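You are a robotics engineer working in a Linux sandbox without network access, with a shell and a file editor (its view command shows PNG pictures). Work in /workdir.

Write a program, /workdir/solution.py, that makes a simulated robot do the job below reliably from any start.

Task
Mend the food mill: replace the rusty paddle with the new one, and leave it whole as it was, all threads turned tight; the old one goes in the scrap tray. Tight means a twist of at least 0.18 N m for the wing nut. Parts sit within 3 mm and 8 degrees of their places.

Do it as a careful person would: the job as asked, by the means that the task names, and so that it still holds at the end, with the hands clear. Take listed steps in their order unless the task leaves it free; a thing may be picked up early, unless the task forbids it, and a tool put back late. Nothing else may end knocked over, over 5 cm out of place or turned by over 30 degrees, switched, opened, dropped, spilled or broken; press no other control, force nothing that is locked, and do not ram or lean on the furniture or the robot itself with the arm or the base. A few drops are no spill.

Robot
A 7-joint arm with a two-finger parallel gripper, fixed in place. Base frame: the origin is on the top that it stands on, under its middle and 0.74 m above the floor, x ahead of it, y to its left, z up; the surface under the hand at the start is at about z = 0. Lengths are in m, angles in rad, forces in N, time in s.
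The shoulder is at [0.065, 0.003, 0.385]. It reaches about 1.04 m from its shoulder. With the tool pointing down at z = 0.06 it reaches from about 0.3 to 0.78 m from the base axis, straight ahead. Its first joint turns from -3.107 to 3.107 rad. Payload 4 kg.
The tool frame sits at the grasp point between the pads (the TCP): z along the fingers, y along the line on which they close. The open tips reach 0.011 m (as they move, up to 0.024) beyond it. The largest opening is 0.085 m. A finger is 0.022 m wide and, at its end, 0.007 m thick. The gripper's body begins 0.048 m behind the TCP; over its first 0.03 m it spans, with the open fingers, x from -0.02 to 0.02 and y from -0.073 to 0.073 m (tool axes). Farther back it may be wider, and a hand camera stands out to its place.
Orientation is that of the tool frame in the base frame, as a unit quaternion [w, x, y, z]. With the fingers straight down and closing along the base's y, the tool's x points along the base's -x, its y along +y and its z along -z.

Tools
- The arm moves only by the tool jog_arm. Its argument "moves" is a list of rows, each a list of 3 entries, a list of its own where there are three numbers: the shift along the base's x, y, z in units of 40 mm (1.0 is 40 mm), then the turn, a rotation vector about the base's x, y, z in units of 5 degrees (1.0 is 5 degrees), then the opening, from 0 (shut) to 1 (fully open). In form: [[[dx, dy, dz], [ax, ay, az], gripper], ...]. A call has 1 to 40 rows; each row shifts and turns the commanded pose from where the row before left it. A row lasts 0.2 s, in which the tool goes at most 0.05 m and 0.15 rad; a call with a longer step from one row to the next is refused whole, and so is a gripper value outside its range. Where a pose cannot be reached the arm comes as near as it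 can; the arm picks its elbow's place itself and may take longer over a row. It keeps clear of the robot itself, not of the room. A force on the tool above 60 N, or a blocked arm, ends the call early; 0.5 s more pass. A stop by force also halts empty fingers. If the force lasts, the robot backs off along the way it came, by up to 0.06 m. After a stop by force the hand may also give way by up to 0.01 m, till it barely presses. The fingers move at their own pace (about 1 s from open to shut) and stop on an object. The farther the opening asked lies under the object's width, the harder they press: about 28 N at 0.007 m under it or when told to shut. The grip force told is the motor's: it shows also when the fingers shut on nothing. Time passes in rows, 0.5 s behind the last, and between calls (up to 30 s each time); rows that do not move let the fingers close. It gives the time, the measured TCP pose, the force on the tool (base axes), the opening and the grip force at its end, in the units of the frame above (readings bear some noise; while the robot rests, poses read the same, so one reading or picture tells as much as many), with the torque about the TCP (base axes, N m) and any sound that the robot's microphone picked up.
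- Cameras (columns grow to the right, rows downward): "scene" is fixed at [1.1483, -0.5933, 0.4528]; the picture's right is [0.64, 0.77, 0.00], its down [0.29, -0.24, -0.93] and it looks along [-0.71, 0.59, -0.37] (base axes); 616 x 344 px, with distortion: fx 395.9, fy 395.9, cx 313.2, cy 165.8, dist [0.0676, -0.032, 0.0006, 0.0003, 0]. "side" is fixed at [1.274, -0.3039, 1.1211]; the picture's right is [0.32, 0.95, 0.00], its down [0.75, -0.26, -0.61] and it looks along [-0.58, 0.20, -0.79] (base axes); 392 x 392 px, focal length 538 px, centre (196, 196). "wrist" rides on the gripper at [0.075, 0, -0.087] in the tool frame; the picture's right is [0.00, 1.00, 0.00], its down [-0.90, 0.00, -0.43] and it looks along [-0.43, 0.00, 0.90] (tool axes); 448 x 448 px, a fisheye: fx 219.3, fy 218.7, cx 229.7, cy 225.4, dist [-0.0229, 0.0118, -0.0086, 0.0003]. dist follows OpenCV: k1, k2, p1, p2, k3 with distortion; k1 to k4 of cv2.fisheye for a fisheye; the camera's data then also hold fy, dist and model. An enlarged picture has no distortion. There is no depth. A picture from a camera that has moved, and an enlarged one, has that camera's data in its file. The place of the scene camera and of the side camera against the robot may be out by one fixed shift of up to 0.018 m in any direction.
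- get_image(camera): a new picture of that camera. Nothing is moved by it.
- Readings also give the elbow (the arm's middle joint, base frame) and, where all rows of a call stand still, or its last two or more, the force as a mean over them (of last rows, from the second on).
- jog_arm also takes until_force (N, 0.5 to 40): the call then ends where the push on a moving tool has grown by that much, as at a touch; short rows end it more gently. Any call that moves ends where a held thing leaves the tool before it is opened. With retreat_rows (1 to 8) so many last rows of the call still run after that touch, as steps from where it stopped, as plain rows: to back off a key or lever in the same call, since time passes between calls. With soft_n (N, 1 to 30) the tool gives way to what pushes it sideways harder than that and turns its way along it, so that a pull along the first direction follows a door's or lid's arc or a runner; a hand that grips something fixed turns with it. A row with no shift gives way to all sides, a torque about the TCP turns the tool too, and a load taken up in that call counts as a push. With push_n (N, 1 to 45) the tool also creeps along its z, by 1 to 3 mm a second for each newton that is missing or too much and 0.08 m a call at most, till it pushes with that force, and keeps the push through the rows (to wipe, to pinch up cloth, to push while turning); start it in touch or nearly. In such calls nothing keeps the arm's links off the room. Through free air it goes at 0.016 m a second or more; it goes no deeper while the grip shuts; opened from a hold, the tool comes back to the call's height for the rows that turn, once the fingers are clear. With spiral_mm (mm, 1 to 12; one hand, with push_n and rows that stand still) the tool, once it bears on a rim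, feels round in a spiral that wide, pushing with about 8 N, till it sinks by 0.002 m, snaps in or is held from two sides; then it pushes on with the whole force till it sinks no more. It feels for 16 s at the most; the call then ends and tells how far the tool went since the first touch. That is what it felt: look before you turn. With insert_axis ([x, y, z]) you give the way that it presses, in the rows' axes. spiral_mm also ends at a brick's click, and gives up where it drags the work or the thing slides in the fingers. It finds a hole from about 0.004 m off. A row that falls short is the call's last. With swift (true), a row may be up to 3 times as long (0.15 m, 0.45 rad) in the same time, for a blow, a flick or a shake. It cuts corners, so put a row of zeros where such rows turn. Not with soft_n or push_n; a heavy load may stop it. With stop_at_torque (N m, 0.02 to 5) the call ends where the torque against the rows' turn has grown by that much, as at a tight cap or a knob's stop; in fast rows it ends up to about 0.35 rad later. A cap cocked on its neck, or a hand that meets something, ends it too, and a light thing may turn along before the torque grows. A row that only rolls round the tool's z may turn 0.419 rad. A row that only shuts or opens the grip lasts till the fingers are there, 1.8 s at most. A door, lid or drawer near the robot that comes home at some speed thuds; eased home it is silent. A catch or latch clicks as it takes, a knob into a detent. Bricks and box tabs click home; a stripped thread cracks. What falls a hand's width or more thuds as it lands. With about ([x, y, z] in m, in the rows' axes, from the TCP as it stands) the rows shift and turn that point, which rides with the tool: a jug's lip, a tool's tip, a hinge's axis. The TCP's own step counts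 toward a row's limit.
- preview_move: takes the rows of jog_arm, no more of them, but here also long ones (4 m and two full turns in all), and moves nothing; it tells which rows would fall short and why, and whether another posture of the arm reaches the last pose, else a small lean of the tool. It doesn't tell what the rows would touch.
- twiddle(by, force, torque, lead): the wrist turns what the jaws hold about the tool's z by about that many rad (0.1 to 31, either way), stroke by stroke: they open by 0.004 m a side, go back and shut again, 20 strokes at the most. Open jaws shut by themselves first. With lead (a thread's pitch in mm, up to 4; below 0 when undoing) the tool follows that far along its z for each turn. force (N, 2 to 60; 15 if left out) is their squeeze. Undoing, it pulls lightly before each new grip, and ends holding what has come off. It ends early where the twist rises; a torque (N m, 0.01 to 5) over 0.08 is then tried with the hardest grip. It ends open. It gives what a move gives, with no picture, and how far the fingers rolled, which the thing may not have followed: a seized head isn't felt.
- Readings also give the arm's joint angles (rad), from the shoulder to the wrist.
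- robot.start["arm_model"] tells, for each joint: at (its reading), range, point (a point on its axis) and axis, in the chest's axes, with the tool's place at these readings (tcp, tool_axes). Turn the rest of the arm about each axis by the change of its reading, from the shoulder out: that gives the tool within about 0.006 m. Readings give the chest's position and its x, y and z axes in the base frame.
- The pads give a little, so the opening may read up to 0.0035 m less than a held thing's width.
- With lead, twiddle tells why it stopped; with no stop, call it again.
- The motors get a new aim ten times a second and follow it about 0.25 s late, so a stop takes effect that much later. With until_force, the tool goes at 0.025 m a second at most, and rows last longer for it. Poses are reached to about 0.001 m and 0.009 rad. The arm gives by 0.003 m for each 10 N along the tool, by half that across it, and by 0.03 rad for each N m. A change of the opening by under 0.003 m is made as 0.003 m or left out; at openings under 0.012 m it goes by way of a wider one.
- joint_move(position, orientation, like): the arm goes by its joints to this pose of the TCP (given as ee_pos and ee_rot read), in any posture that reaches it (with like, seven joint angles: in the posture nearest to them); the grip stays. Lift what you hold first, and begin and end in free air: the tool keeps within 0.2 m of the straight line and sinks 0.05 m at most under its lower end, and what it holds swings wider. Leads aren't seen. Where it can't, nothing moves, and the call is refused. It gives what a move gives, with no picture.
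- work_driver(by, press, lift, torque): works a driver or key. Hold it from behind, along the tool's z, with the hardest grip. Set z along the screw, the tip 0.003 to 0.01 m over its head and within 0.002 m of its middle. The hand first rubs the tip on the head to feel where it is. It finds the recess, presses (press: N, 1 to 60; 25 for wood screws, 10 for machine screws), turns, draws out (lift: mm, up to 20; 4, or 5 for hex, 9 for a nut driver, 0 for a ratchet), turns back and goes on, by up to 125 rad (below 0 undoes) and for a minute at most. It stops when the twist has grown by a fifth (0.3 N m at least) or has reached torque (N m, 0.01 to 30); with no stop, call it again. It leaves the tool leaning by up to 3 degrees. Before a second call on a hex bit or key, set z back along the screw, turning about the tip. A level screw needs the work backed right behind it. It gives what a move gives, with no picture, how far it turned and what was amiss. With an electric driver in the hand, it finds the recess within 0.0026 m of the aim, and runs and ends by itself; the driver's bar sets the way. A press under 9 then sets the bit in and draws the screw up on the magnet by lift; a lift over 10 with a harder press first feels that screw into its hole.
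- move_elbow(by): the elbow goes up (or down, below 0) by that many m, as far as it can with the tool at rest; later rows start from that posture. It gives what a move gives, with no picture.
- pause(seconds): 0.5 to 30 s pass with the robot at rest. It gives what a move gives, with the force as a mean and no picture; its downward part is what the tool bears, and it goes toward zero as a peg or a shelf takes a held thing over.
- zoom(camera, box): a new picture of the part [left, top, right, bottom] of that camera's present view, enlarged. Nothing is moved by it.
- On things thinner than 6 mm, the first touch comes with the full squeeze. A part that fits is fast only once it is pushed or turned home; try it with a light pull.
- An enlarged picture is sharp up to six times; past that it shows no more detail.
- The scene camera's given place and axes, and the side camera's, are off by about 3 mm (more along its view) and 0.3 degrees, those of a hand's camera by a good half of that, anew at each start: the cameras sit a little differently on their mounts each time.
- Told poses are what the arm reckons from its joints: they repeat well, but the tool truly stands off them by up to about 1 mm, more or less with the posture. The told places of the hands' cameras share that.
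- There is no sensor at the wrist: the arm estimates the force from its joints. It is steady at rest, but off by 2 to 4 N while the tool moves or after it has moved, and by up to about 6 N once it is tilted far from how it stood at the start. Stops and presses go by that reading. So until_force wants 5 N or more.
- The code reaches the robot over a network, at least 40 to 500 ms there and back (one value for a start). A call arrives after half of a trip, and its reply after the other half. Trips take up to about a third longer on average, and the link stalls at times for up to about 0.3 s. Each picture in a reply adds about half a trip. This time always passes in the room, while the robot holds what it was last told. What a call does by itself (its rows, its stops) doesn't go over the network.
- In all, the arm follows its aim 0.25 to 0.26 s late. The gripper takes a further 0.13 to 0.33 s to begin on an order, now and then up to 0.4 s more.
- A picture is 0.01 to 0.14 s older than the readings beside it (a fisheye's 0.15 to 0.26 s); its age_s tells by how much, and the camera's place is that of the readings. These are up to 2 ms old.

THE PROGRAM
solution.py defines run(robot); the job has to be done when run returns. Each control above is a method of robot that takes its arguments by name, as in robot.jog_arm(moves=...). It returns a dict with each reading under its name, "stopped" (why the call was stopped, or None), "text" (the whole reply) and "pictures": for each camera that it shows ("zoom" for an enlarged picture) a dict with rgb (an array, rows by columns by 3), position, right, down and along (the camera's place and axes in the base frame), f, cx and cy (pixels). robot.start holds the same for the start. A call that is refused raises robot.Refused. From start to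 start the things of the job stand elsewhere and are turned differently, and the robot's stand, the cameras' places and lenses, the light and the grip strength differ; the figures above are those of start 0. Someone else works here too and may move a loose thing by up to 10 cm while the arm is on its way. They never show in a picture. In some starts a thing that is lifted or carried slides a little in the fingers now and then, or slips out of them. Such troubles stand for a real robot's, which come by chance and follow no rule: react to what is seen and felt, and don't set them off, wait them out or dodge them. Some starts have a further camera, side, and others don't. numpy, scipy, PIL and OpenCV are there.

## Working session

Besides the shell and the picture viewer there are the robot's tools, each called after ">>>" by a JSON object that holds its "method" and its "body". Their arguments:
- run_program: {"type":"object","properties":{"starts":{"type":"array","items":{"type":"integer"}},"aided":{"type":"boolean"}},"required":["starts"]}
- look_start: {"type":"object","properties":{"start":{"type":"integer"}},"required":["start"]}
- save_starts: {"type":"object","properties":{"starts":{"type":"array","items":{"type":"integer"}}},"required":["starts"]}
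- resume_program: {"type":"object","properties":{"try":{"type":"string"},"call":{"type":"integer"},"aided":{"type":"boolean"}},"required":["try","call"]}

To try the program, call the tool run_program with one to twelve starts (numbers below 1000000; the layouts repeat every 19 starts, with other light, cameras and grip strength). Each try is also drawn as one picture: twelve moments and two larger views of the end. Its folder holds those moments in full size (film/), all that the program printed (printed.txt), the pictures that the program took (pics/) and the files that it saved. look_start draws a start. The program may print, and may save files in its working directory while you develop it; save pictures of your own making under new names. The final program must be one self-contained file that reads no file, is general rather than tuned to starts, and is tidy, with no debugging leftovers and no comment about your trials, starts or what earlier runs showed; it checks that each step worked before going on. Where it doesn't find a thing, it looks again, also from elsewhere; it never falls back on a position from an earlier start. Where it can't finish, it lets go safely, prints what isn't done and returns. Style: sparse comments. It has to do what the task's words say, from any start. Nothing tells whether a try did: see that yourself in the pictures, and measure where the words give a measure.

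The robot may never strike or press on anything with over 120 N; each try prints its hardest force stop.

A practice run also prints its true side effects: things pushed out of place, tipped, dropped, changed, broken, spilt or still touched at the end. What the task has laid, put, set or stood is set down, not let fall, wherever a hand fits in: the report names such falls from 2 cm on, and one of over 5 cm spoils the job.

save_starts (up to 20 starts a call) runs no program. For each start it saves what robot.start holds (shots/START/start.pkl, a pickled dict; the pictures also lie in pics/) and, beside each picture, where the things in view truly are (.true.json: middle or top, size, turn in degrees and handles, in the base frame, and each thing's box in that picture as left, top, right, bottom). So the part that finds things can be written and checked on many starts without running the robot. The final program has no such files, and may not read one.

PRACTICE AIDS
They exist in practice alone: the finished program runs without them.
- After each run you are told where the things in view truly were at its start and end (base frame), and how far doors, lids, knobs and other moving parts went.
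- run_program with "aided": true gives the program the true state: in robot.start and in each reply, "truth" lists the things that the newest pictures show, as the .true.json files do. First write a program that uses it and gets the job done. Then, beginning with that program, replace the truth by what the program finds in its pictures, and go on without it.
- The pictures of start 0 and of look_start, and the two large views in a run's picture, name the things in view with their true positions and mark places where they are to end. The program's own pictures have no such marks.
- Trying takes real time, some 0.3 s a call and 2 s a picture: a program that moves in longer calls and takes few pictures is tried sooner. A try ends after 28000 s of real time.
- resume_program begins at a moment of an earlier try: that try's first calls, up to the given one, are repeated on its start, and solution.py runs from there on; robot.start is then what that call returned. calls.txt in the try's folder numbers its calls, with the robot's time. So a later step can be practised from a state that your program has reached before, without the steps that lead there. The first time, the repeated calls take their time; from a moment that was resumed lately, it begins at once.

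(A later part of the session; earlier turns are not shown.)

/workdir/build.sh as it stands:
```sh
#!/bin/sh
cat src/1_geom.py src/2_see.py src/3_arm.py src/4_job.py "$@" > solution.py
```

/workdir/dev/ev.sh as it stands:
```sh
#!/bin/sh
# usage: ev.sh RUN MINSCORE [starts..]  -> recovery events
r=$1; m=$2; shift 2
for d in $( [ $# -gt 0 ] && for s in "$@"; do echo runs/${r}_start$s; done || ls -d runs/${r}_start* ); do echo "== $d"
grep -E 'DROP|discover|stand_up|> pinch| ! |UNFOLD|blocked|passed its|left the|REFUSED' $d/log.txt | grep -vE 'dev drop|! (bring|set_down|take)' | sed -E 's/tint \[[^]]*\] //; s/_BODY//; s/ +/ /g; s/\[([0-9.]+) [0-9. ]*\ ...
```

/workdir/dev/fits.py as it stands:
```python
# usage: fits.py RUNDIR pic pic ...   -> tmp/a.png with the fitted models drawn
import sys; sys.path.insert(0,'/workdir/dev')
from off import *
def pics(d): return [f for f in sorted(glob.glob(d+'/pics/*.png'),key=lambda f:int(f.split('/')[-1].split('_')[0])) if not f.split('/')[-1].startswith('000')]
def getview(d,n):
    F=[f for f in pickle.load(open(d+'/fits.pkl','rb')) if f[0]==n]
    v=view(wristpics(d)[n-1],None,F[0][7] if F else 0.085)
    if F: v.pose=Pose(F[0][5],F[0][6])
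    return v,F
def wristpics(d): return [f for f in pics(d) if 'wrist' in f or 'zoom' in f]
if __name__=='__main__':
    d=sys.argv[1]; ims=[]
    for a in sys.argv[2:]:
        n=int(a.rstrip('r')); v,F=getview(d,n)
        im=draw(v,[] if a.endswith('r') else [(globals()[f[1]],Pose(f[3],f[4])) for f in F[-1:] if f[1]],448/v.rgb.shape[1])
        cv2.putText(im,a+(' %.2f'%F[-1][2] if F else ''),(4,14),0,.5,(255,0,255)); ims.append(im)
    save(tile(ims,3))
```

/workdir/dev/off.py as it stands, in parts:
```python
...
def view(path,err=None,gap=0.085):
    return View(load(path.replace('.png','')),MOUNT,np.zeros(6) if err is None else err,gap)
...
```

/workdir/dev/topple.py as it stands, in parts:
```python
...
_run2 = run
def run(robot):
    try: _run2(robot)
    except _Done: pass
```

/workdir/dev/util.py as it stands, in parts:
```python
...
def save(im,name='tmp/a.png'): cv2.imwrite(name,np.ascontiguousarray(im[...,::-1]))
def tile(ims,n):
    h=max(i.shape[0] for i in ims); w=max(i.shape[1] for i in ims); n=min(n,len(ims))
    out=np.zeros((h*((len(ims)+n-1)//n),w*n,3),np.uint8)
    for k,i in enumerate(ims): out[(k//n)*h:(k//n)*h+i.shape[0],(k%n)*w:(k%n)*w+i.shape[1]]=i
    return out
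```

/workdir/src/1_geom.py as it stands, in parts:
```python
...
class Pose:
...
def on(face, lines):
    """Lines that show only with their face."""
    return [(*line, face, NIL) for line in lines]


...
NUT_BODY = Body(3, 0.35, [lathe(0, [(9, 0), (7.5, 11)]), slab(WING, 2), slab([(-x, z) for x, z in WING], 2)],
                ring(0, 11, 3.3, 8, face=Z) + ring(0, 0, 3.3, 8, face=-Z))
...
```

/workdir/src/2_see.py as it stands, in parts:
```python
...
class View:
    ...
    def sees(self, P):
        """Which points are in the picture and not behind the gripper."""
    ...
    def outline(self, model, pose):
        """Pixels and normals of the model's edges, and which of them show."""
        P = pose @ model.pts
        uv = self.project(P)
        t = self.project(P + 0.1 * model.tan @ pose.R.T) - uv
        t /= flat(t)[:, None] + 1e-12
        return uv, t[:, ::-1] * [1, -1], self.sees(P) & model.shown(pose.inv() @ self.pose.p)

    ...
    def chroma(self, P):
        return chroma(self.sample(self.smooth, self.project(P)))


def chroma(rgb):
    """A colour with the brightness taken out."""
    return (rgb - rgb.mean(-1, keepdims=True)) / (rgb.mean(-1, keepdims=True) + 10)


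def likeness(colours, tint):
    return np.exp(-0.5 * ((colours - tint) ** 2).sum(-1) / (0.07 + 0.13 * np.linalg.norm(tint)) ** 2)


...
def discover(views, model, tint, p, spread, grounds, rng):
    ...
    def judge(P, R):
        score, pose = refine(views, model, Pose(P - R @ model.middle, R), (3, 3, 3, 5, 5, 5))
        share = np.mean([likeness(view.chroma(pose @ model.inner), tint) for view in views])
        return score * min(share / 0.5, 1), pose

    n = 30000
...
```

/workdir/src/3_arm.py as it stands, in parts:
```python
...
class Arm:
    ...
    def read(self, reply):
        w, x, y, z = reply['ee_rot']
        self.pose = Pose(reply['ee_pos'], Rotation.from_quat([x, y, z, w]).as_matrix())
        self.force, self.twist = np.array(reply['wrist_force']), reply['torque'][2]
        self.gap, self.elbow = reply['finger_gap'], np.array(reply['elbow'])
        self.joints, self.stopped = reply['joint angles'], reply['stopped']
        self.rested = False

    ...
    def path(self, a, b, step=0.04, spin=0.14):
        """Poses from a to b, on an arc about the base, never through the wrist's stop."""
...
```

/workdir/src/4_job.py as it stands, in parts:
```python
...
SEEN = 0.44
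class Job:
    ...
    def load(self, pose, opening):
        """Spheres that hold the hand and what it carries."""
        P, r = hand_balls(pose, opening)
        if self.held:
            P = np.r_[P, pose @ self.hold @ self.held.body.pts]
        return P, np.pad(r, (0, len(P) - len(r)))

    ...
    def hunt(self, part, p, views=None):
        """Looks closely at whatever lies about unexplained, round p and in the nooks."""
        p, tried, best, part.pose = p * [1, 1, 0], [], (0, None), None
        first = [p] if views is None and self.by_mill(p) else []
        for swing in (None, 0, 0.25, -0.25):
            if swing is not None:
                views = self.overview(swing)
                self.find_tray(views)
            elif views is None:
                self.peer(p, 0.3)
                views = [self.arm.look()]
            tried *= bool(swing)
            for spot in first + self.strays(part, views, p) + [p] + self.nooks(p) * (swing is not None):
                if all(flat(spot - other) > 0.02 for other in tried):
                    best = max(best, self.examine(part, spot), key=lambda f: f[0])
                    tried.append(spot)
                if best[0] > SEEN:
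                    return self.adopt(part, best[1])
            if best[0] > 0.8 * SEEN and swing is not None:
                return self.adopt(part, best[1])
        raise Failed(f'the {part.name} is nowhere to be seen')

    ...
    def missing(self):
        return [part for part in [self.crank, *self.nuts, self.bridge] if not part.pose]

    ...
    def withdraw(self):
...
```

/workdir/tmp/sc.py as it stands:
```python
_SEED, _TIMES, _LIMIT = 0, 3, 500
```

```bash
cd /workdir && dev/ev.sh 025 0.0 | sed -E 's/ p \[.*//' | cut -c1-120 | awk 'NR<=150'
```

```text
== runs/025_start0
32 59 discover PADDLE 0.68 (461,110,-0 y-89 t0)
45 89 jog_arm {} n 15 [461 109 210.6] F [ 0 1 -0.3] T 0.07 gap 0 | stopped in row 4: the held thing left the tool; the c
54 102 discover PADDLE 0 (445,75,0 y-89 t0)
66 136 DROP new paddle (655,117,158 y-148 t42)
77 153 discover PADDLE 0.69 (619,187,-0 y-167 t0)
89 187 DROP new paddle (653,192,155 y-155 t39)
100 205 discover PADDLE 0.51 (689,109,47 y-100 t120)
100 205 > pinch new paddle
105 232 > stand_up new paddle
106 236 jog_arm {} n 17 [718 79 179.9] F [-0 0 0.9] T -0.05 gap 0 | stopped in row 15: the held thing left the tool; the
106 236 ! stand_up Lost it slipped out of the fingers
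115 250 discover PADDLE 0 (821,21,0 y7 t0)
== runs/025_start1
44 88 DROP new paddle (538,96,149 y178 t29)
55 104 discover PADDLE 0.71 (622,140,0 y-148 t0)
69 143 DROP new paddle (560,84,150 y-59 t32)
80 160 discover PADDLE 0.48 (665,160,48 y-83 t121)
80 160 > pinch new paddle
85 189 > stand_up new paddle
101 226 discover PADDLE 0.71 (677,25,0 y-134 t0)
113 259 DROP new paddle (502,40,148 y-117 t29)
124 277 discover PADDLE 0 (315,-50,48 y37 t122)
124 277 > pinch new paddle
129 307 > stand_up new paddle
143 341 discover PADDLE 0.71 (713,14,0 y-161 t0)
== runs/025_start10
44 85 DROP new paddle (541,113,159 y26 t44)
55 101 discover PADDLE 0 (480,152,47 y136 t121)
55 101 > pinch new paddle
61 131 > stand_up new paddle
76 168 discover PADDLE 0.74 (621,193,-0 y-95 t0)
89 198 discover PADDLE 0.72 (675,220,-0 y-95 t0)
101 231 DROP new paddle (607,158,147 y-87 t26)
112 247 discover PADDLE 0 (709,236,47 y19 t120)
112 247 > pinch new paddle
117 274 > stand_up new paddle
131 307 discover PADDLE 0.74 (650,213,-0 y-87 t0)
145 340 DROP new paddle (610,181,158 y-81 t42)
156 356 discover PADDLE 0.51 (604,107,45 y-173 t119)
156 356 > pinch new paddle
161 384 > stand_up new paddle
175 418 discover PADDLE 0.72 (644,233,-0 y-3 t0)
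== runs/025_start11
46 85 DROP new paddle (391,-311,155 y-149 t38)
57 102 discover PADDLE 0.48 (508,-212,47 y54 t121)
57 102 > pinch new paddle
62 133 > stand_up new paddle
76 169 discover PADDLE 0 (455,-491,0 y-165 t0)
88 202 DROP new paddle (461,-255,155 y173 t37)
99 218 discover PADDLE 0.46 (386,-319,45 y58 t119)
99 218 > pinch new paddle
105 248 > stand_up new paddle
123 294 discover PADDLE 0.48 (400,-301,46 y-159 t118)
123 294 > pinch new paddle
128 321 > stand_up new paddle
143 357 discover PADDLE 0.71 (459,-482,0 y-96 t0)
156 391 DROP new paddle (413,-324,151 y-85 t33)
167 407 discover PADDLE 0 (389,-88,-0 y135 t0)
== runs/025_start13
42 94 DROP new paddle (356,470,159 y115 t43)
53 112 discover PADDLE 0.53 (302,349,46 y-170 t120)
53 112 > pinch new paddle
58 143 > stand_up new paddle
73 182 discover PADDLE 0.71 (395,507,-0 y-64 t0)
85 216 DROP new paddle (413,518,148 y-55 t30)
96 233 discover PADDLE 0. (478,516,62 y161 t124)
109 269 discover PADDLE 0. (497,499,51 y-80 t126)
115 291 discover PADDLE 0.17 (193,556,70 y-158 t113)
121 313 discover PADDLE 0.01 (246,362,52 y-132 t85)
127 335 discover PADDLE 0.18 (198,596,65 y174 t131)
133 358 discover PADDLE 0.07 (196,557,78 y40 t124)
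139 381 discover PADDLE 0.22 (197,594,82 y-155 t142)
145 404 discover PADDLE 0.02 (235,351,47 y-132 t77)
151 428 discover PADDLE 0.22 (238,566,59 y-124 t84)
157 451 discover PADDLE 0. (136,452,66 y-125 t108)
163 476 discover PADDLE 0.03 (239,574,153 y65 t101)
169 500 discover PADDLE 0.22 (187,629,106 y-149 t91)
175 524 discover PADDLE 0.21 (117,562,80 y141 t107)
181 548 discover PADDLE 0.22 (199,595,90 y31 t110)
187 571 discover PADDLE 0.05 (149,580,174 y-80 t104)
193 593 discover PADDLE 0.19 (107,607,61 y-109 t115)
207 625 ! hunt Failed the new paddle is nowhere to be seen
216 641 discover PADDLE 0.22 (248,573,60 y-108 t101)
229 674 discover PADDLE 0.22 (247,571,61 y-109 t101)
235 693 discover PADDLE 0.18 (224,549,103 y-110 t109)
241 712 discover PADDLE 0 (239,562,50 y144 t84)
242 726 ! DEV TIME LIMIT
== runs/025_start16
30 54 discover PADDLE 0 (325,528,-0 y-23 t0)
46 90 DROP new paddle (144,384,154 y-33 t30)
57 108 discover PADDLE 0 (103,262,49 y-16 t123)
57 108 > pinch new paddle
63 141 > stand_up new paddle
64 143 jog_arm {} n 40 [174 219 202.4] F [ 1 -0 -1.5] T -0 gap 0 | stopped in row 5: the held thing left the tool; the c
64 143 ! stand_up Lost it slipped out of the fingers
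73 158 discover PADDLE 0.67 (245,261,-0 y125 t0)
87 195 DROP new paddle (178,338,160 y154 t43)
98 212 discover PADDLE 0.65 (163,290,-0 y167 t0)
110 243 DROP new paddle (163,427,158 y-172 t43)
121 260 discover PADDLE 0. (281,403,84 y148 t101)
134 294 discover PADDLE 0.51 (301,571,47 y77 t121)
134 294 > pinch new paddle
139 324 > stand_up new paddle
147 350 > UNFOLD [ 1.81 0.86 0.72 1.34 2.56 -1.16 -2.08]
157 381 discover PADDLE 0.68 (169,507,-0 y-20 t0)
== runs/025_start4
39 74 jog_arm {} n 10 [647 328 109.3] F [ 0 -1. 0.5] T -0.25 gap 0 | stopped in row 9: the held thing left the tool; the
39 74 ! lift Lost it slipped out of the fingers
48 85 discover PADDLE 0.74 (648,328,0 y51 t0)
57 111 jog_arm {} n 10 [648 328 108.4] F [ 0 -0 0. ] T -0.16 gap 0 | stopped in row 9: the held thing left the tool; the
57 111 ! lift Lost it slipped out of the fingers
66 122 discover PADDLE 0.74 (640,324,-0 y48 t0)
78 157 DROP new paddle (552,-182,151 y-2 t31)
89 173 discover PADDLE 0.48 (561,-142,47 y73 t121)
89 173 > pinch new paddle
94 203 > stand_up new paddle
109 243 discover PADDLE 0.72 (738,-38,-0 y-125 t0)
120 272 jog_arm {} n 17 [ 602 -161 239.5] F [ 0 -0 0.3] T -0.26 gap 0 | stopped in row 13: the held thing left the tool;
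129 284 discover PADDLE 0.73 (645,-120,0 y-133 t0)
141 316 DROP new paddle (618,-136,157 y-156 t41)
152 332 discover PADDLE 0.52 (511,-202,43 y31 t118)
152 332 > pinch new paddle
157 363 > stand_up new paddle
171 400 discover PADDLE 0.71 (719,-78,-0 y17 t0)
== runs/025_start6
44 98 DROP new paddle (491,-28,152 y-144 t34)
55 116 discover PADDLE 0.43 (570,-18,48 y-96 t122)
61 139 discover PADDLE 0.13 (559,-52,72 y-178 t104)
74 176 discover PADDLE 0 (574,-53,60 y-180 t116)
80 199 discover PADDLE 0 (683,-141,81 y-37 t60)
86 221 discover PADDLE 0.22 (601,-269,69 y138 t77)
92 243 discover PADDLE 0.19 (683,-126,51 y-26 t91)
98 266 discover PADDLE 0.14 (649,-163,125 y155 t158)
104 288 discover PADDLE 0 (701,-147,91 y135 t60)
110 312 discover PADDLE 0.28 (647,-279,57 y-173 t74)
116 336 discover PADDLE 0.21 (676,-186,82 y-135 t146)
122 358 discover PADDLE 0.19 (641,-168,81 y-109 t96)
128 382 discover PADDLE 0.19 (680,-192,71 y175 t135)
134 406 discover PADDLE 0.09 (731,-244,133 y-121 t90)
140 429 discover PADDLE 0.06 (690,-309,195 y-47 t104)
146 454 discover PADDLE 0.14 (703,-345,58 y-12 t76)
152 479 discover PADDLE 0.06 (783,-232,53 y-41 t101)
158 503 discover PADDLE 0.01 (867,-339,68 y62 t100)
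158 503 > pinch new paddle
163 534 > stand_up new paddle
178 572 discover PADDLE 0.68 (595,164,0 y-171 t0)
187 601 ! DEV TIME LIMIT
```

```bash
cd /workdir && python - <<'E'
import pickle,numpy as np
R=pickle.load(open('tmp/d1.pkl','rb'))
print('time',np.mean([r['t'] for r in R]))
for name in ('NUT_BODY','PADDLE_BODY','CRANK_BODY','BRIDGE_BODY'):
    rs=[r for r in R if r['name']==name]
    print(name,len(rs))
    for lo,hi in ((.24,.3),(.3,.35),(.35,.4),(.4,.45),(.45,.5),(.5,1)):
        q=[r for r in rs if lo<=r['old']<hi]
        if q: print(' ',lo,hi,len(q),' '.join('%d%s'%(round(r['scores'][0]*100),'' if np.linalg.norm(r['p']-r['oldp'])<0.008 else '*') for r in sorted(q,key=lambda r:r['scores'][0])))
E
```

```text
time 7.416306220583339
NUT_BODY 198
  0.24 0.3 103 17* 18* 19* 19* 20* 20* 21* 21* 21* 22* 22* 23* 23* 23* 24 24* 24* 24* 24* 24 24* 24* 24* 25* 25* 25* 25 25 25* 25* 25* 25* 25* 25 26* 26* 26* 26* 26* 26 26* 26* 26* 26 26* 27 27 27* 27* 27 27 27* 27* 27* 28* 28* 28 28 28* 28* 28* 28 28* 28* 29 29 29* 29* 29* 29* 29* 30* 30* 30* 30* 30 30 31* 31 31* 31 31 31* 31* 32* 32* 32* 32* 32 33* 33* 33* 36 37* 48* 48* 49* 51* 52* 63* 64* 64* 64*
  0.3 0.35 38 18* 22* 25* 26* 26 26* 27* 27 27* 28* 28* 28* 28* 28* 29* 30* 30* 30* 30* 31 31* 32* 32 32* 33* 33 33 33 34 34* 34 36* 38* 38 49* 56* 61* 64*
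  0.35 0.4 8 28* 30* 31* 37 38* 39 41* 42*
  0.4 0.45 6 29* 35* 42 44 44 45
  0.45 0.5 13 17* 24* 27* 46 46 48 48 48 49 49 50 50 66*
  0.5 1 30 51 52 52 52 53 55 55 56 56 57 57 57 57 58 58 58 59 59 60 60 60 60 62 63 64 64 64 64 65 66
PADDLE_BODY 51
  0.24 0.3 18 21* 21* 22* 22* 23* 25* 25* 26* 26* 27* 27* 28* 28* 30* 32* 32* 32* 33*
  0.3 0.35 8 28* 31* 31* 32* 32* 33* 42 42
  0.35 0.4 3 31* 33* 34*
  0.5 1 22 62 66 66 67 67 68 69 69 69 69 69 70 70 71 71 71 72 72 73 73 73 74
CRANK_BODY 2
  0.5 1 2 71 75
BRIDGE_BODY 1
  0.5 1 1 85*
```

```bash
cd /workdir && for s in 1 4 10 11 16 6; do echo == $s; grep -E -B5 -A8 '> stand_up' runs/025_start$s/log.txt | grep -E "plan|'until_force': 6|grip [1-9]" | cut -c1-130; done; tail -n 12 runs/025_start1/log.txt | cut -c1-150; cat runs/025_start1/printed.txt
```

```text
== 1
[  89  205.9]     jog_arm {'until_force': 6} n 18 [720.9  21.8  81.2] F [-2.1 -1.9  1.7] T 0.65 gap 16.0 | stopped in row 15: the 
[  91  209.2]   grip 45 gap 44.9 F [-3.2 -3.4  1.1] T 0.86 j [ 0.29  1.25  0.19  1.95 -0.25 -1.15 -0.16]
[ 132  322.5]     jog_arm {'until_force': 6} n 18 [714.   13.9  64. ] F [-2.2 -0.7  2. ] T 0.51 gap 15.6 | stopped in row 18: the 
[ 133  324.4]   grip 45 gap 44.9 F [-2.4 -0.7  1.6] T 0.53 j [-0.02  1.29 -0.07  1.96 -0.03 -1.26  0.07]
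[ 144  341.9]   plan ('(0.0,0.0,72.0 y165.0 t180.0)', 45)
== 4
[  98  223.9]     jog_arm {'until_force': 6} n 19 [754.1 -39.7  72.4] F [ 2.4  1.1 -0.1] T -0.08 gap 15.5 | stopped in row 19: the
[  99  225.7]   grip 44 gap 44.6 F [ 2.8  1.3 -0.3] T -0.14 j [-0.34  1.29 -0.22  1.81  0.29 -1.04  0.17]
[ 110  243.2]   plan ('(0.0,0.0,72.0 y120.0 t180.0)', 45)
[ 160  381.1]     jog_arm {'until_force': 6} n 19 [712.9 -76.6  71.2] F [ 3.8 -2.9 -1. ] T 0.35 gap 15.5 | stopped in row 19: the 
[ 161  382.9]   grip 44 gap 44.6 F [ 4.1 -1.  -2. ] T 0.08 j [-0.44  1.31 -0.3   1.94  0.21 -1.16  0.32]
[ 172  400.2]   plan ('(0.0,0.0,72.0 y-15.0 t180.0)', 45)
== 10
[  65  150.0]     jog_arm {'until_force': 6} n 17 [647.7 203.1  76.7] F [ 3.5  0.8 -0.6] T 0.68 gap 16.1 | stopped in row 17: the 
[  66  151.6]   grip 45 gap 44.9 F [ 3.9  0.4 -0.5] T 0.74 j [ 0.04  1.26 -0.06  2.    0.52 -1.23  0.08]
[  77  168.9]   plan ('(0.0,0.0,72.0 y105.0 t180.0)', 45)
[ 120  288.4]     jog_arm {'until_force': 6} n 18 [684.1 239.9  77.7] F [ 1.3  0.1 -0.3] T 0.37 gap 16.1 | stopped in row 17: the 
[ 121  290.0]   grip 45 gap 44.9 F [ 1.  -0.3 -1.3] T 0.4 j [ 0.44  1.25  0.14  1.94  0.07 -1.2  -0.09]
[ 132  307.5]   plan ('(0.0,0.0,72.0 y105.0 t180.0)', 45)
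[ 164  399.1]     jog_arm {'until_force': 6} n 18 [683.9 240.9  79.1] F [ 2.4  0.4 -0.5] T 0.4 gap 15.6 | stopped in row 18: the f
[ 165  400.7]   grip 45 gap 45.1 F [ 2.8  0.3 -0.9] T 0.41 j [ 0.26  1.26 -0.11  1.93  0.07 -1.2   0.17]
[ 176  418.1]   plan ('(0.0,0.0,72.0 y15.0 t180.0)', 45)
== 11
[  65  150.8]     jog_arm {'until_force': 6} n 18 [ 464.4 -514.4   74.1] F [-0.2 -3.1 -0.3] T 0.39 gap 15.6 | stopped in row 18: t
[  66  152.3]   grip 45 gap 44.9 F [ 0.  -2.9 -0.7] T 0.36 j [-0.8   1.26  0.11  1.98 -0.05 -1.24 -0.16]
[  77  169.3]   plan ('(0.0,0.0,72.0 y120.0 t180.0)', 45)
[ 110  271.1]     jog_arm {'until_force': 6} n 18 [ 437.3 -302.3   75.3] F [-0.1 -1.2  0.6] T 0.41 gap 15.6 | stopped in row 16: t
[ 111  272.7]   grip 45 gap 44.9 F [ 0.6 -1.4  0.4] T 0.41 j [-1.27  0.96 -0.47  2.08  0.53 -0.14 -2.63]
[ 123  294.4]   plan ('(-13.2,-3.0,49.1 y-167.1 t66.2)', 34)
[ 132  338.8]     jog_arm {'until_force': 6} n 19 [ 466.5 -515.    80.4] F [-0.8 -4.  -0.4] T 0.11 gap 15.6 | stopped in row 18: t
[ 133  340.3]   grip 45 gap 44.9 F [-0.3 -4.1 -0.3] T 0.01 j [-0.65  1.24  0.08  1.93 -0.44 -1.14 -0.04]
[ 144  357.3]   plan ('(0.0,0.0,72.0 y45.0 t180.0)', 45)
== 16
[  74  158.5]   plan ('(0.0,0.0,72.0 y-75.0 t180.0)', 45)
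[ 143  339.9]     jog_arm {'until_force': 6} n 19 [129.7 563.6  82.2] F [ 1.4 -0.6 -0.2] T 0.05 gap 16.0 | stopped in row 15: the 
[ 145  343.3]   grip 45 gap 44.9 F [ 1.1 -0.4 -0.5] T 0.05 j [ 0.94  1.25 -0.11  2.03  0.92 -1.15  0.24]
== 6
[ 167  551.2]     jog_arm {'until_force': 6} n 18 [647.8 161.6  71.6] F [ 1.1  1.6 -1. ] T -0.23 gap 15.6 | stopped in row 18: the
[ 168  553.0]   grip 45 gap 44.9 F [ 1.8  2.  -0.9] T -0.33 j [ 0.72  1.28  0.2   2.   -0.66 -1.13 -0.2 ]
[ 179  572.8]   plan ('(0.0,0.0,72.0 y180.0 t180.0)', 45)
[ 158  376.5]   vacant (529.1,63.2,0.0 y-150.0 t0.0) pic 51
[ 159  378.2] > seat 
[ 160  378.2]   match PADDLE 0.82 (529.5,63.2,29.6 y-149.9 t0.3) pic 52
[ 160  378.2]   match PADDLE 0.82 (529.5,63.2,29.6 y-149.9 t0.3) pic 52
[ 160  378.2]   hold [-0.09 -0.89 72.45] axis [-0.7  0.2] yaw 164.9 gap 15.6
[ 161  380.3]   settled [ 0.04  0.16 -0.04] [-0.35 -0.05  0.18] at (530.3,62.9,82.4 y14.9 t179.2) roll 7
[ 162  382.4]     jog_arm {'until_force': 6} n 8 [530.6  63.3  72.5] F [-0.8  0.4  1.7] T 0.05 gap 15.6 | stopped in row 8: the force on the tool chan
[ 162  382.4] > release 
[ 163  384.1]   grip 45 gap 45.2 F [-0.7  0.6  1.8] T 0.06 j [ 0.16  0.87  0.04  1.75 -0.04  0.53  0.15]
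[ 165  386.8]   match PADDLE 0.84 (529.6,63.0,-0.3 y-150.0 t0.3) pic 53
[ 165  386.8] > withdraw 
[ 166  389.4] end; cpu 94
DEV END
```

```bash
cd /workdir && cat > tmp/t4.py <<'E'
import sys; sys.path.insert(0,'/workdir/dev')
from fits import *
R=pickle.load(open('tmp/d1.pkl','rb'))
q=sorted([r for r in R if r['name']=='NUT_BODY' and 0.345<r['scores'][0]<0.455],key=lambda r:r['scores'][0])
ims=[]
for r in q:
    pose=Pose(r['p'],r['R'])
    vs=[getview(r['d'],n)[0] for n in r['ns']]
    for v in vs[:2]:
        uv,nm,seen=v.outline(NUT_BODY,pose)
        c=(uv.min(0)+uv.max(0))/2; h=np.ptp(uv,axis=0).max()/2+25; k=220/(2*h)
        M=np.array([[k,0,-k*(c[0]-h)],[0,k,-k*(c[1]-h)]])
        im=cv2.warpAffine(v.rgb.astype(np.uint8),M,(220,220),flags=cv2.INTER_CUBIC)
        for p in uv[seen]: cv2.circle(im,tuple(np.rint(M@np.r_[p,1]).astype(int)),1,(255,0,0),-1)
        cv2.putText(im,'%.2f %s'%(r['scores'][0],r['d'][5:]),(4,14),0,.5,(255,0,255)); ims.append(im)
print(len(q)); save(tile(ims,6))
E
python tmp/t4.py
```

```text
15
```

View /workdir/tmp/a.png

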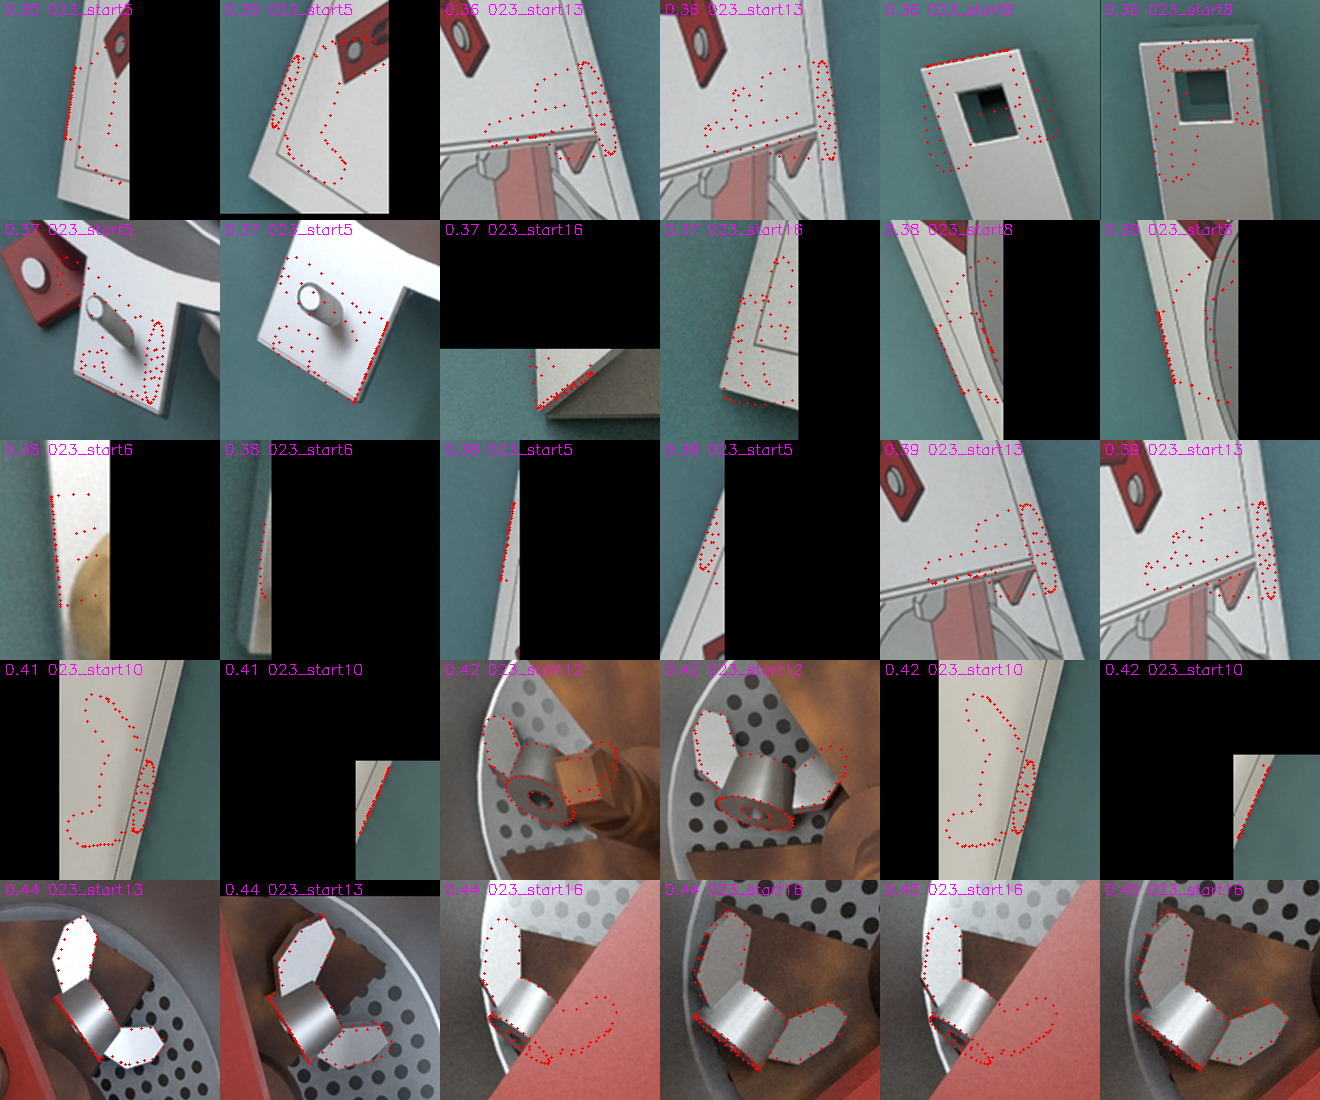

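```bash
cd /workdir && python - <<'E'
def edit(p,pairs):
    s=open(p).read()
    for a,b in pairs:
        assert s.count(a)==1,a
        s=s.replace(a,b)
    open(p,'w').write(s)
edit('src/2_see.py',[("""        share = np.mean([likeness(view.chroma(pose @ model.inner), tint) for view in views])
        return score * min(share / 0.5, 1), pose
""","""        inner = pose @ model.inner
        share = np.mean([likeness(view.chroma(inner), tint) for view in views])
        return score * min(share / 0.5, 1) * np.mean([view.sees(inner) for view in views]), pose
""")])
s=open('src/4_job.py').read()
i=s.index('def run(robot):')
s=s[:i]+'''def run(robot):
    job = Job(robot)
    agenda, done, failures = list(job.agenda()), 0, []
    while done < len(agenda) and len(failures) < 6 and not job.held:
        # The mill is opened again if a part may have fallen into it or twice won't go on.
        if 0 < done < len(agenda) - 1 and (failures.count(done) > 1 or job.missing()):
            done = 1
        try:
            for _, step in agenda[done:]:
                step()
                done += 1
        except (Failed, robot.Refused) as trouble:
            print(f'Trouble with {agenda[done][0]}: {trouble}.')
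            failures.append(done)
        try:
            job.withdraw()
        except (Failed, robot.Refused) as trouble:
            print(f'The hand could not withdraw: {trouble}.')
    left = [name for name, _ in agenda[done:]]
    print('Not done: ' + ', '.join(left) + '.' if left else 'The mill is mended.')
'''
open('src/4_job.py','w').write(s)
edit('src/4_job.py',[("if best[0] > SEEN:\n                    return self.adopt","if best[0] > 0.92 * SEEN:\n                    return self.adopt")])
E
echo "_SEED, _DROPS, _SPAN, _LAST, _LIMIT = 0, {'first wing nut': 1}, (0.03, 0.06), 'the first wing nut off', 2200" > tmp/sc.py; ./build.sh dev/hooks.py tmp/sc.py dev/drop.py
```

```text
(no output)
```

>>> {"method": "run_program", "body": {"starts": [1,2,5,10,12,13,15,16]}}

```text
start 1: the program ran to its end; ended at 473 s after 238 calls; force stops 0; side effects: none; picture: runs/026_start1/film.png
truly, at the start (base frame, m): new paddle middle [0.38, -0.017, 0.042], turned 162.0 degrees; red bridge middle [0.573, -0.205, 0.103], turned 135.0 degrees; mill crank middle [0.58, -0.176, 0.135], turned 75.0 degrees; wing nut middle [0.642, -0.274, 0.118], turned 135.0 degrees; wing nut middle [0.503, -0.136, 0.118], turned 135.0 degrees; rusty paddle middle [0.573, -0.205, 0.086], turned 75.0 degrees; scrap top [0.682, -0.331, 0.004], turned -31.0 degrees; leaflet middle [0.371, -0.502, 0.133], turned 132.0 degrees
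truly, at the end (base frame, m): new paddle middle [0.38, -0.017, 0.042], turned 162.0 degrees; red bridge middle [0.573, -0.205, 0.103], turned 135.0 degrees; mill crank middle [0.55, 0.039, 0.024], turned 180.0 degrees; wing nut middle [0.642, -0.274, 0.118], turned 135.0 degrees; wing nut middle [0.673, 0.015, 0.01], turned 180.0 degrees; rusty paddle middle [0.572, -0.206, 0.086], turned 72.0 degrees; scrap top [0.682, -0.331, 0.004], turned -31.0 degrees
DEV END

start 2: the program ran to its end; ended at 873 s after 450 calls; force stops 0; side effects: none; picture: runs/026_start2/film.png
truly, at the start (base frame, m): new paddle middle [0.385, 0.113, 0.042], turned 160.0 degrees; red bridge middle [0.573, -0.064, 0.103], turned 135.0 degrees; mill crank middle [0.58, -0.035, 0.135], turned 75.0 degrees; wing nut middle [0.642, -0.133, 0.118], turned 135.0 degrees; wing nut middle [0.503, 0.006, 0.118], turned 135.0 degrees; rusty paddle middle [0.573, -0.064, 0.086], turned 75.0 degrees; scrap top [0.757, -0.247, 0.004], turned 135.0 degrees
truly, at the end (base frame, m): new paddle middle [0.385, 0.113, 0.042], turned 160.0 degrees; red bridge middle [0.529, 0.276, 0.005], turned -180.0 degrees; mill crank middle [0.549, 0.181, 0.024], turned 180.0 degrees; wing nut middle [0.661, 0.145, 0.01], turned -180.0 degrees; wing nut middle [0.336, 0.241, 0.01], turned 30.0 degrees; rusty paddle middle [0.754, -0.246, 0.046], turned 75.0 degrees; scrap top [0.757, -0.247, 0.004], turned 135.0 degrees
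Trouble with the first wing nut off: the fingers find no hold on the first wing nut.
DEV END

start 5: the program ran to its end; ended at 822 s after 386 calls; force stops 0; side effects: none; picture: runs/026_start5/film.png
truly, at the start (base frame, m): new paddle middle [0.54, 0.064, 0.042], turned -70.0 degrees; red bridge middle [0.573, -0.134, 0.103], turned 135.0 degrees; mill crank middle [0.58, -0.106, 0.135], turned 75.0 degrees; wing nut middle [0.642, -0.204, 0.118], turned 135.0 degrees; wing nut middle [0.503, -0.065, 0.118], turned 135.0 degrees; rusty paddle middle [0.573, -0.134, 0.086], turned 75.0 degrees; scrap top [0.757, -0.318, 0.004], turned 135.0 degrees; leaflet middle [0.357, -0.376, 0.133], turned 137.0 degrees
truly, at the end (base frame, m): new paddle middle [0.54, 0.064, 0.042], turned -70.0 degrees; red bridge middle [0.516, 0.205, 0.005], turned -180.0 degrees; mill crank middle [0.384, 0.084, 0.024], turned -150.0 degrees; wing nut middle [0.673, 0.085, 0.01], turned -180.0 degrees; wing nut middle [0.433, 0.025, 0.01], turned 0.0 degrees; rusty paddle middle [0.755, -0.321, 0.046], turned 60.0 degrees; scrap top [0.757, -0.318, 0.004], turned 135.0 degrees
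Trouble with the first wing nut off: the fingers find no hold on the first wing nut.
DEV END

start 10: the program ran to its end; ended at 2401 s after 1183 calls; force stops 0; side effects: none; picture: runs/026_start10/film.png
truly, at the start (base frame, m): new paddle middle [0.662, 0.485, 0.042], turned 48.0 degrees; red bridge middle [0.467, 0.382, 0.103], turned 45.0 degrees; mill crank middle [0.495, 0.374, 0.135], turned -15.0 degrees; wing nut middle [0.397, 0.312, 0.118], turned 45.0 degrees; wing nut middle [0.536, 0.451, 0.118], turned 45.0 degrees; rusty paddle middle [0.467, 0.382, 0.086], turned -15.0 degrees; scrap top [0.375, 0.228, 0.004], turned 125.0 degrees; scrap tray middle [0.375, 0.228, 0.011], turned 125.0 degrees
truly, at the end (base frame, m): new paddle middle [0.662, 0.485, 0.042], turned 48.0 degrees; red bridge middle [0.467, 0.382, 0.103], turned 45.0 degrees; mill crank middle [0.541, 0.135, 0.024], turned -120.0 degrees; wing nut middle [0.397, 0.312, 0.118], turned 45.0 degrees; wing nut middle [0.449, 0.327, 0.066], turned -104.0 degrees; rusty paddle middle [0.467, 0.381, 0.086], turned -14.0 degrees; scrap top [0.375, 0.228, 0.004], turned 125.0 degrees
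Trouble with the first wing nut off: the fingers find no hold on the first wing nut.
Trouble with the first wing nut off: the fingers find no hold on the first wing nut.
DEV END

start 12: the program ran to its end; ended at 1257 s after 611 calls; force stops 0; side effects: none; picture: runs/026_start12/film.png
truly, at the start (base frame, m): new paddle middle [0.284, 0.264, 0.042], turned 103.0 degrees; red bridge middle [0.6, 0.26, 0.103], turned 180.0 degrees; mill crank middle [0.585, 0.285, 0.135], turned 120.0 degrees; wing nut middle [0.698, 0.26, 0.118], turned 180.0 degrees; wing nut middle [0.502, 0.26, 0.118], turned 180.0 degrees; rusty paddle middle [0.6, 0.26, 0.086], turned 120.0 degrees; scrap top [0.78, 0.214, 0.004], turned -133.0 degrees; leaflet middle [0.643, -0.044, 0.133], turned 172.0 degrees
truly, at the end (base frame, m): new paddle middle [0.284, 0.264, 0.042], turned 103.0 degrees; red bridge middle [0.196, 0.443, 0.005], turned -120.0 degrees; mill crank middle [0.398, 0.384, 0.024], turned -120.0 degrees; wing nut middle [0.376, 0.179, 0.01], turned 30.0 degrees; wing nut middle [0.304, 0.42, 0.01], turned -150.0 degrees; rusty paddle middle [0.786, 0.21, 0.046], turned 102.0 degrees; scrap top [0.78, 0.214, 0.004], turned -133.0 degrees; leaflet middle [0.643, -0.044, 0.133], turned 172.0 degrees
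Trouble with the first wing nut off: the first wing nut is nowhere to be seen.
DEV END

start 13: the program ran to its end; ended at 972 s after 451 calls; force stops 0; side effects: none; picture: runs/026_start13/film.png
truly, at the start (base frame, m): new paddle middle [0.038, 0.823, 0.042], turned 167.0 degrees; red bridge middle [0.16, 0.6, 0.103], turned 90.0 degrees; mill crank middle [0.185, 0.615, 0.135], turned 30.0 degrees; wing nut middle [0.16, 0.502, 0.118], turned 90.0 degrees; wing nut middle [0.16, 0.698, 0.118], turned 90.0 degrees; rusty paddle middle [0.16, 0.6, 0.086], turned 30.0 degrees; scrap top [0.195, 0.41, 0.004], turned -133.0 degrees; leaflet middle [-0.129, 0.49, 0.133], turned 102.0 degrees; scrap tray middle [0.195, 0.41, 0.011], turned -133.0 degrees
truly, at the end (base frame, m): new paddle middle [0.054, 0.768, 0.042], turned 167.0 degrees; red bridge middle [0.343, 0.231, 0.005], turned 0.0 degrees; mill crank middle [0.38, 0.48, 0.024], turned -90.0 degrees; wing nut middle [0.379, 0.352, 0.01], turned 32.0 degrees; wing nut middle [0.199, 0.581, 0.053], turned 151.0 degrees; rusty paddle middle [0.193, 0.413, 0.046], turned 30.0 degrees; scrap top [0.195, 0.41, 0.004], turned -133.0 degrees; leaflet middle [-0.129, 0.49, 0.133], turned 102.0 degrees; scrap tray middle [0.195, 0.41, 0.011], turned -133.0 degrees
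Trouble with the first wing nut off: the first wing nut is nowhere to be seen.
Trouble with missing parts out of the bowl: there is no room on the table for the first wing nut.
DEV END

start 15: the program ran to its end; ended at 1253 s after 627 calls; force stops 0; side effects: none; picture: runs/026_start15/film.png
truly, at the start (base frame, m): new paddle middle [0.476, 0.134, 0.042], turned 127.0 degrees; red bridge middle [0.537, -0.099, 0.103], turned 135.0 degrees; mill crank middle [0.545, -0.07, 0.135], turned 75.0 degrees; wing nut middle [0.607, -0.168, 0.118], turned 135.0 degrees; wing nut middle [0.468, -0.03, 0.118], turned 135.0 degrees; rusty paddle middle [0.537, -0.099, 0.086], turned 75.0 degrees; scrap top [0.682, -0.217, 0.004], turned -58.0 degrees; leaflet middle [0.358, -0.23, 0.133], turned 137.0 degrees
truly, at the end (base frame, m): new paddle middle [0.476, 0.134, 0.042], turned 127.0 degrees; red bridge middle [0.494, 0.276, 0.005], turned 150.0 degrees; mill crank middle [0.639, 0.111, 0.024], turned 150.0 degrees; wing nut middle [0.363, 0.205, 0.01], turned -180.0 degrees; wing nut middle [0.566, 0.097, 0.01], turned 0.0 degrees; rusty paddle middle [0.683, -0.218, 0.046], turned 76.0 degrees; scrap top [0.682, -0.217, 0.004], turned -58.0 degrees; leaflet middle [0.358, -0.23, 0.133], turned 137.0 degrees; scrap tray middle [0.682, -0.217, 0.011], turned -58.0 degrees
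Trouble with the first wing nut off: the first wing nut is nowhere to be seen.
DEV END

start 16: the program ran to its end; ended at 1024 s after 481 calls; force stops 0; side effects: none; picture: runs/026_start16/film.png
truly, at the start (base frame, m): new paddle middle [0.325, 0.528, 0.042], turned -24.0 degrees; red bridge middle [0.45, 0.31, 0.103], turned 180.0 degrees; mill crank middle [0.435, 0.336, 0.135], turned 120.0 degrees; wing nut middle [0.548, 0.31, 0.118], turned 180.0 degrees; wing nut middle [0.352, 0.31, 0.118], turned 180.0 degrees; rusty paddle middle [0.45, 0.31, 0.086], turned 120.0 degrees; scrap top [0.71, 0.31, 0.004], turned 180.0 degrees
truly, at the end (base frame, m): new paddle middle [0.325, 0.528, 0.042], turned -24.0 degrees; red bridge middle [0.095, 0.361, 0.005], turned -90.0 degrees; mill crank middle [0.212, 0.36, 0.024], turned -120.0 degrees; wing nut middle [0.432, 0.343, 0.051], turned -21.0 degrees; wing nut middle [0.19, 0.482, 0.01], turned -120.0 degrees; rusty paddle middle [0.709, 0.309, 0.046], turned 105.0 degrees; scrap top [0.71, 0.31, 0.004], turned 180.0 degrees
Trouble with the first wing nut off: the fingers find no hold on the first wing nut.
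Trouble with missing parts out of the bowl: the fingers find no hold on the first wing nut.
DEV END
```

```bash
cd /workdir && dev/ev.sh 026 0.36 10 13 16 | sed -E 's/ p \[.*//; s/stopped in row.*//' | cut -c1-110 | head -120
```

```text
== runs/026_start10
153 266 DROP first wing nut (454,342,142 y-63 t0) r 41
(9 weak) 224 430 discover NUT 0.63 (397,312,107 y-134 t0)
(14 weak) 332 681 discover NUT 0.46 (-123,188,15 y92 t112)
332 681 > pinch first wing nut
347 704 discover NUT 0.45 (-125,187,22 y-147 t114)
347 704 > pinch first wing nut
362 728 discover NUT 0.38 (-111,179,20 y55 t105)
378 756 discover NUT 0.42 (-111,190,24 y44 t106)
378 756 > pinch first wing nut
393 782 discover NUT 0.48 (-109,177,19 y59 t103)
393 782 > pinch first wing nut
394 793 jog_arm {} n 17 [-48 233 160.7] F [ 0 -0 0.5] T -0.31 gap 37 | 
409 807 discover NUT 0.48 (-112,180,20 y53 t106)
409 807 > pinch first wing nut
410 822 jog_arm {} n 16 [-50 236 141.4] F [-1 -0 -0.4] T -0.22 gap 30 | 
425 837 discover NUT 0.54 (-109,179,23 y54 t105)
425 837 > pinch first wing nut
427 853 jog_arm {} n 3 [-23 203 119.1] F [0 1 0.8] T -0.18 gap 39 | 
430 856 jog_arm {} n 32 [-23 204 128.2] F [ 0. -0 0.1] T -0.17 gap 82 | 
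442 869 discover NUT 0.41 (-130,196,25 y22 t118)
450 891 > UNFOLD [ 0.33 -0.33 -0.99 2.16 -0 1.18 0.51]
460 903 discover NUT 0.42 (-106,186,21 y51 t102)
460 903 > pinch first wing nut
461 916 jog_arm {} n 26 [-30 227 150.2] F [ 0 -0 -0.6] T -0.28 gap 30 | 
(6 weak) 522 1030 discover NUT 0.59 (397,312,108 y-134 t0)
(16 weak) 636 1298 > UNFOLD [ 0.63 -0.24 -0.82 2.18 -0.19 1.13 0.34]
646 1310 discover NUT 0.45 (-114,188,23 y-158 t107)
646 1310 > pinch first wing nut
661 1337 discover NUT 0.49 (-109,178,19 y58 t104)
661 1337 > pinch first wing nut
676 1367 discover NUT 0.43 (-128,198,30 y16 t119)
692 1396 discover NUT 0.44 (-115,189,24 y34 t108)
693 1404 > pinch first wing nut
708 1424 discover NUT 0.42 (-106,180,27 y55 t103)
708 1424 > pinch first wing nut
709 1440 jog_arm {} n 19 [-30 221 138.4] F [ 0 -1 -0.2] T -0.36 gap 38 | 
724 1455 discover NUT 0.44 (-122,186,24 y-143 t114)
724 1455 > pinch first wing nut
725 1469 jog_arm {} n 14 [-39 195 324.6] F [ 0 -0 0.5] T -0.25 gap 46 | 
(1 weak) 756 1513 discover NUT 0.47 (-112,188,26 y40 t106)
756 1513 > pinch first wing nut
(1 weak) 771 1538 > pinch first wing nut
772 1551 jog_arm {} n 17 [-46 234 162.3] F [-1 -1 0.7] T -0.25 gap 37 | 
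787 1566 discover NUT 0.54 (-111,180,22 y51 t106)
787 1566 > pinch first wing nut
788 1582 jog_arm {} n 18 [-35 223 145.9] F [1 0 0.5] T -0.23 gap 29 | 
789 1583 jog_arm {} n 6 [-35 223 145.6] F [ 0 0 -0.2] T -0.18 gap 29 | 
804 1599 discover NUT 0.45 (-120,186,24 y-141 t112)
804 1599 > pinch first wing nut
(5 weak) 859 1716 discover NUT 0.59 (397,312,108 y45 t0)
(16 weak) 979 1975 discover NUT 0.38 (-117,186,15 y94 t110)
979 1975 > pinch first wing nut
980 1986 jog_arm {} n 22 [-44 227 328. ] F [-1 0. -1.1] T -0.06 gap 51 | 
(6 weak) 1041 2096 discover NUT 0.61 (397,312,108 y45 t0)
(16 weak) 1165 2364 discover NUT 0.36 (-118,187,18 y92 t109)
1165 2364 > pinch first wing nut
1166 2377 jog_arm {} n 24 [-53. 240 145.5] F [-1 -0 0. ] T -0.11 gap 50 | 
1181 2392 discover NUT 0.49 (-109,178,18 y59 t104)
== runs/026_start13
139 292 DROP first wing nut (175,563,142 y-40 t0) r 39
(4 weak) 180 387 discover NUT 0.61 (160,501,108 y90 t0)
(2 weak) 198 435 discover NUT 0.58 (160,501,107 y-90 t0)
(13 weak) 290 675 ! hunt Failed the first wing nut is nowhere to be seen
449 962 discover NUT 0.44 (203,588,52 y150 t88)
== runs/026_start16
30 54 discover PADDLE 0.69 (325,528,-0 y-23 t0)
151 286 DROP first wing nut (418,331,142 y-69 t0) r 38
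161 303 discover NUT 0.48 (443,353,52 y158 t97)
161 303 > pinch first wing nut
167 329 > UNFOLD [ 1.36 0.69 0.95 1.85 2.46 -0.96 -2.51]
169 331 REFUSED joint_move it found no way there; nothing moved
(1 weak) 179 357 > pinch first wing nut
185 382 > UNFOLD [ 1.35 0 0.95 1.84 2.47 -0.96 -2.52]
195 406 discover NUT 0.51 (443,353,53 y-21 t97)
195 406 > pinch first wing nut
207 442 discover NUT 0.51 (443,353,53 y158 t98)
363 717 discover NUT 0.42 (435,352,53 y-20 t97)
363 717 > pinch first wing nut
375 745 discover NUT 0.46 (435,352,52 y160 t97)
375 745 > pinch first wing nut
388 781 discover NUT 0.43 (435,352,53 y-20 t97)
388 781 > pinch first wing nut
401 817 discover NUT 0.44 (435,352,53 y-19 t97)
401 817 > pinch first wing nut
414 846 discover NUT 0.44 (435,352,53 y-19 t97)
414 846 > pinch first wing nut
427 884 discover NUT 0.43 (435,352,53 y-20 t98)
427 884 > pinch first wing nut
440 920 discover NUT 0.46 (435,352,52 y160 t97)
440 920 > pinch first wing nut
453 953 discover NUT 0.46 (435,352,52 y160 t97)
453 953 > pinch first wing nut
466 982 discover NUT 0.45 (435,352,53 y-20 t97)
466 982 > pinch first wing nut
479 1015 discover NUT 0.44 (435,352,52 y-20 t97)
```

```bash
cd /workdir && grep -E '^\[ (332|425) .*discover' runs/026_start10/log.txt | cut -c1-200; grep -E 'discover' runs/026_start10/log.txt | sed -n 1,12p | cut -c1-190; P=$(grep -E '^\[ 425 .*discover' runs/026_start10/log.txt | sed -E 's/.*pics \[//; s/[],]//g'); python dev/fits.py runs/026_start10 $P $(grep -E 'discover' runs/026_start10/log.txt | sed -n 2,3p | sed -E 's/.*pics \[//; s/[],]//g')
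```

```text
[ 332  681.2]   discover NUT_BODY [0.46 0.24 0.22 0.22] (-123.4,188.9,15.9 y92.9 t112.4) tint [ 0.04  0.01 -0.05] near [-70. 220.   0.] pics [119, 120, 121]
[ 425  837.4]   discover NUT_BODY [0.54 0.5  0.33 0.33] (-109.8,179.9,23.7 y54.0 t105.5) tint [ 0.04  0.01 -0.05] near [-100.  186.    0.] pics [145, 146, 147]
[  31   53.1]   discover PADDLE_BODY [0.72 0.72 0.72 0.72] (662.1,485.0,-0.2 y48.5 t0.3) tint [ 0.01  0.   -0.01] near [656. 486.   0.] pics [12, 13, 14]
[ 163  282.8]   discover NUT_BODY [0.27 0.27 0.18 0.1 ] (496.6,338.6,51.5 y-16.1 t106.8) tint [ 0.04  0.01 -0.05] near [454. 342.   0.] pics [38, 39, 40]
[ 169  297.7]   discover NUT_BODY [0. 0. 0. 0.] (287.6,283.1,25.1 y-136.9 t67.3) tint [ 0.04  0.01 -0.05] near [206. 311.   0.] pics [41, 42, 43]
[ 175  312.6]   discover NUT_BODY [0. 0. 0. 0.] (261.4,244.5,14.0 y104.0 t66.1) tint [ 0.04  0.01 -0.05] near [181. 287.   0.] pics [44, 45, 46]
[ 181  328.8]   discover NUT_BODY [0. 0. 0. 0.] (353.8,121.6,14.1 y163.6 t86.6) tint [ 0.04  0.01 -0.05] near [354.  82.   0.] pics [47, 48, 49]
[ 194  356.3]   discover NUT_BODY [0.28 0.14 0.12 0.11] (496.6,338.4,51.4 y-16.0 t106.7) tint [ 0.04  0.01 -0.05] near [454. 342.   0.] pics [53, 54, 55]
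[ 200  370.8]   discover NUT_BODY [0.17 0.17 0.16 0.16] (417.7,414.0,60.3 y16.5 t140.5) tint [ 0.04  0.01 -0.05] near [427. 381.   0.] pics [56, 57, 58]
[ 206  386.5]   discover NUT_BODY [0.11 0.09 0.08 0.06] (485.1,314.9,74.8 y125.8 t54.1) tint [ 0.04  0.01 -0.05] near [441. 285.   0.] pics [59, 60, 61]
[ 212  401.7]   discover NUT_BODY [0.27 0.26 0.16 0.13] (490.7,334.9,52.2 y47.9 t105.2) tint [ 0.04  0.01 -0.05] near [507. 381.   0.] pics [62, 63, 64]
[ 218  415.2]   discover NUT_BODY [0.19 0.19 0.18 0.18] (437.1,431.2,60.8 y-0.4 t143.4) tint [ 0.04  0.01 -0.05] near [467. 421.   0.] pics [65, 66, 67]
[ 224  430.0]   discover NUT_BODY [0.63 0.29 0.25 0.22] (397.5,312.3,107.9 y-134.9 t0.3) tint [ 0.04  0.01 -0.05] near [370. 356.   0.] pics [68, 69, 70]
[ 230  445.8]   discover NUT_BODY [0.24 0.23 0.21 0.17] (484.7,296.5,104.0 y-165.5 t80.2) tint [ 0.04  0.01 -0.05] near [537. 310.   0.] pics [71, 72, 73]
```

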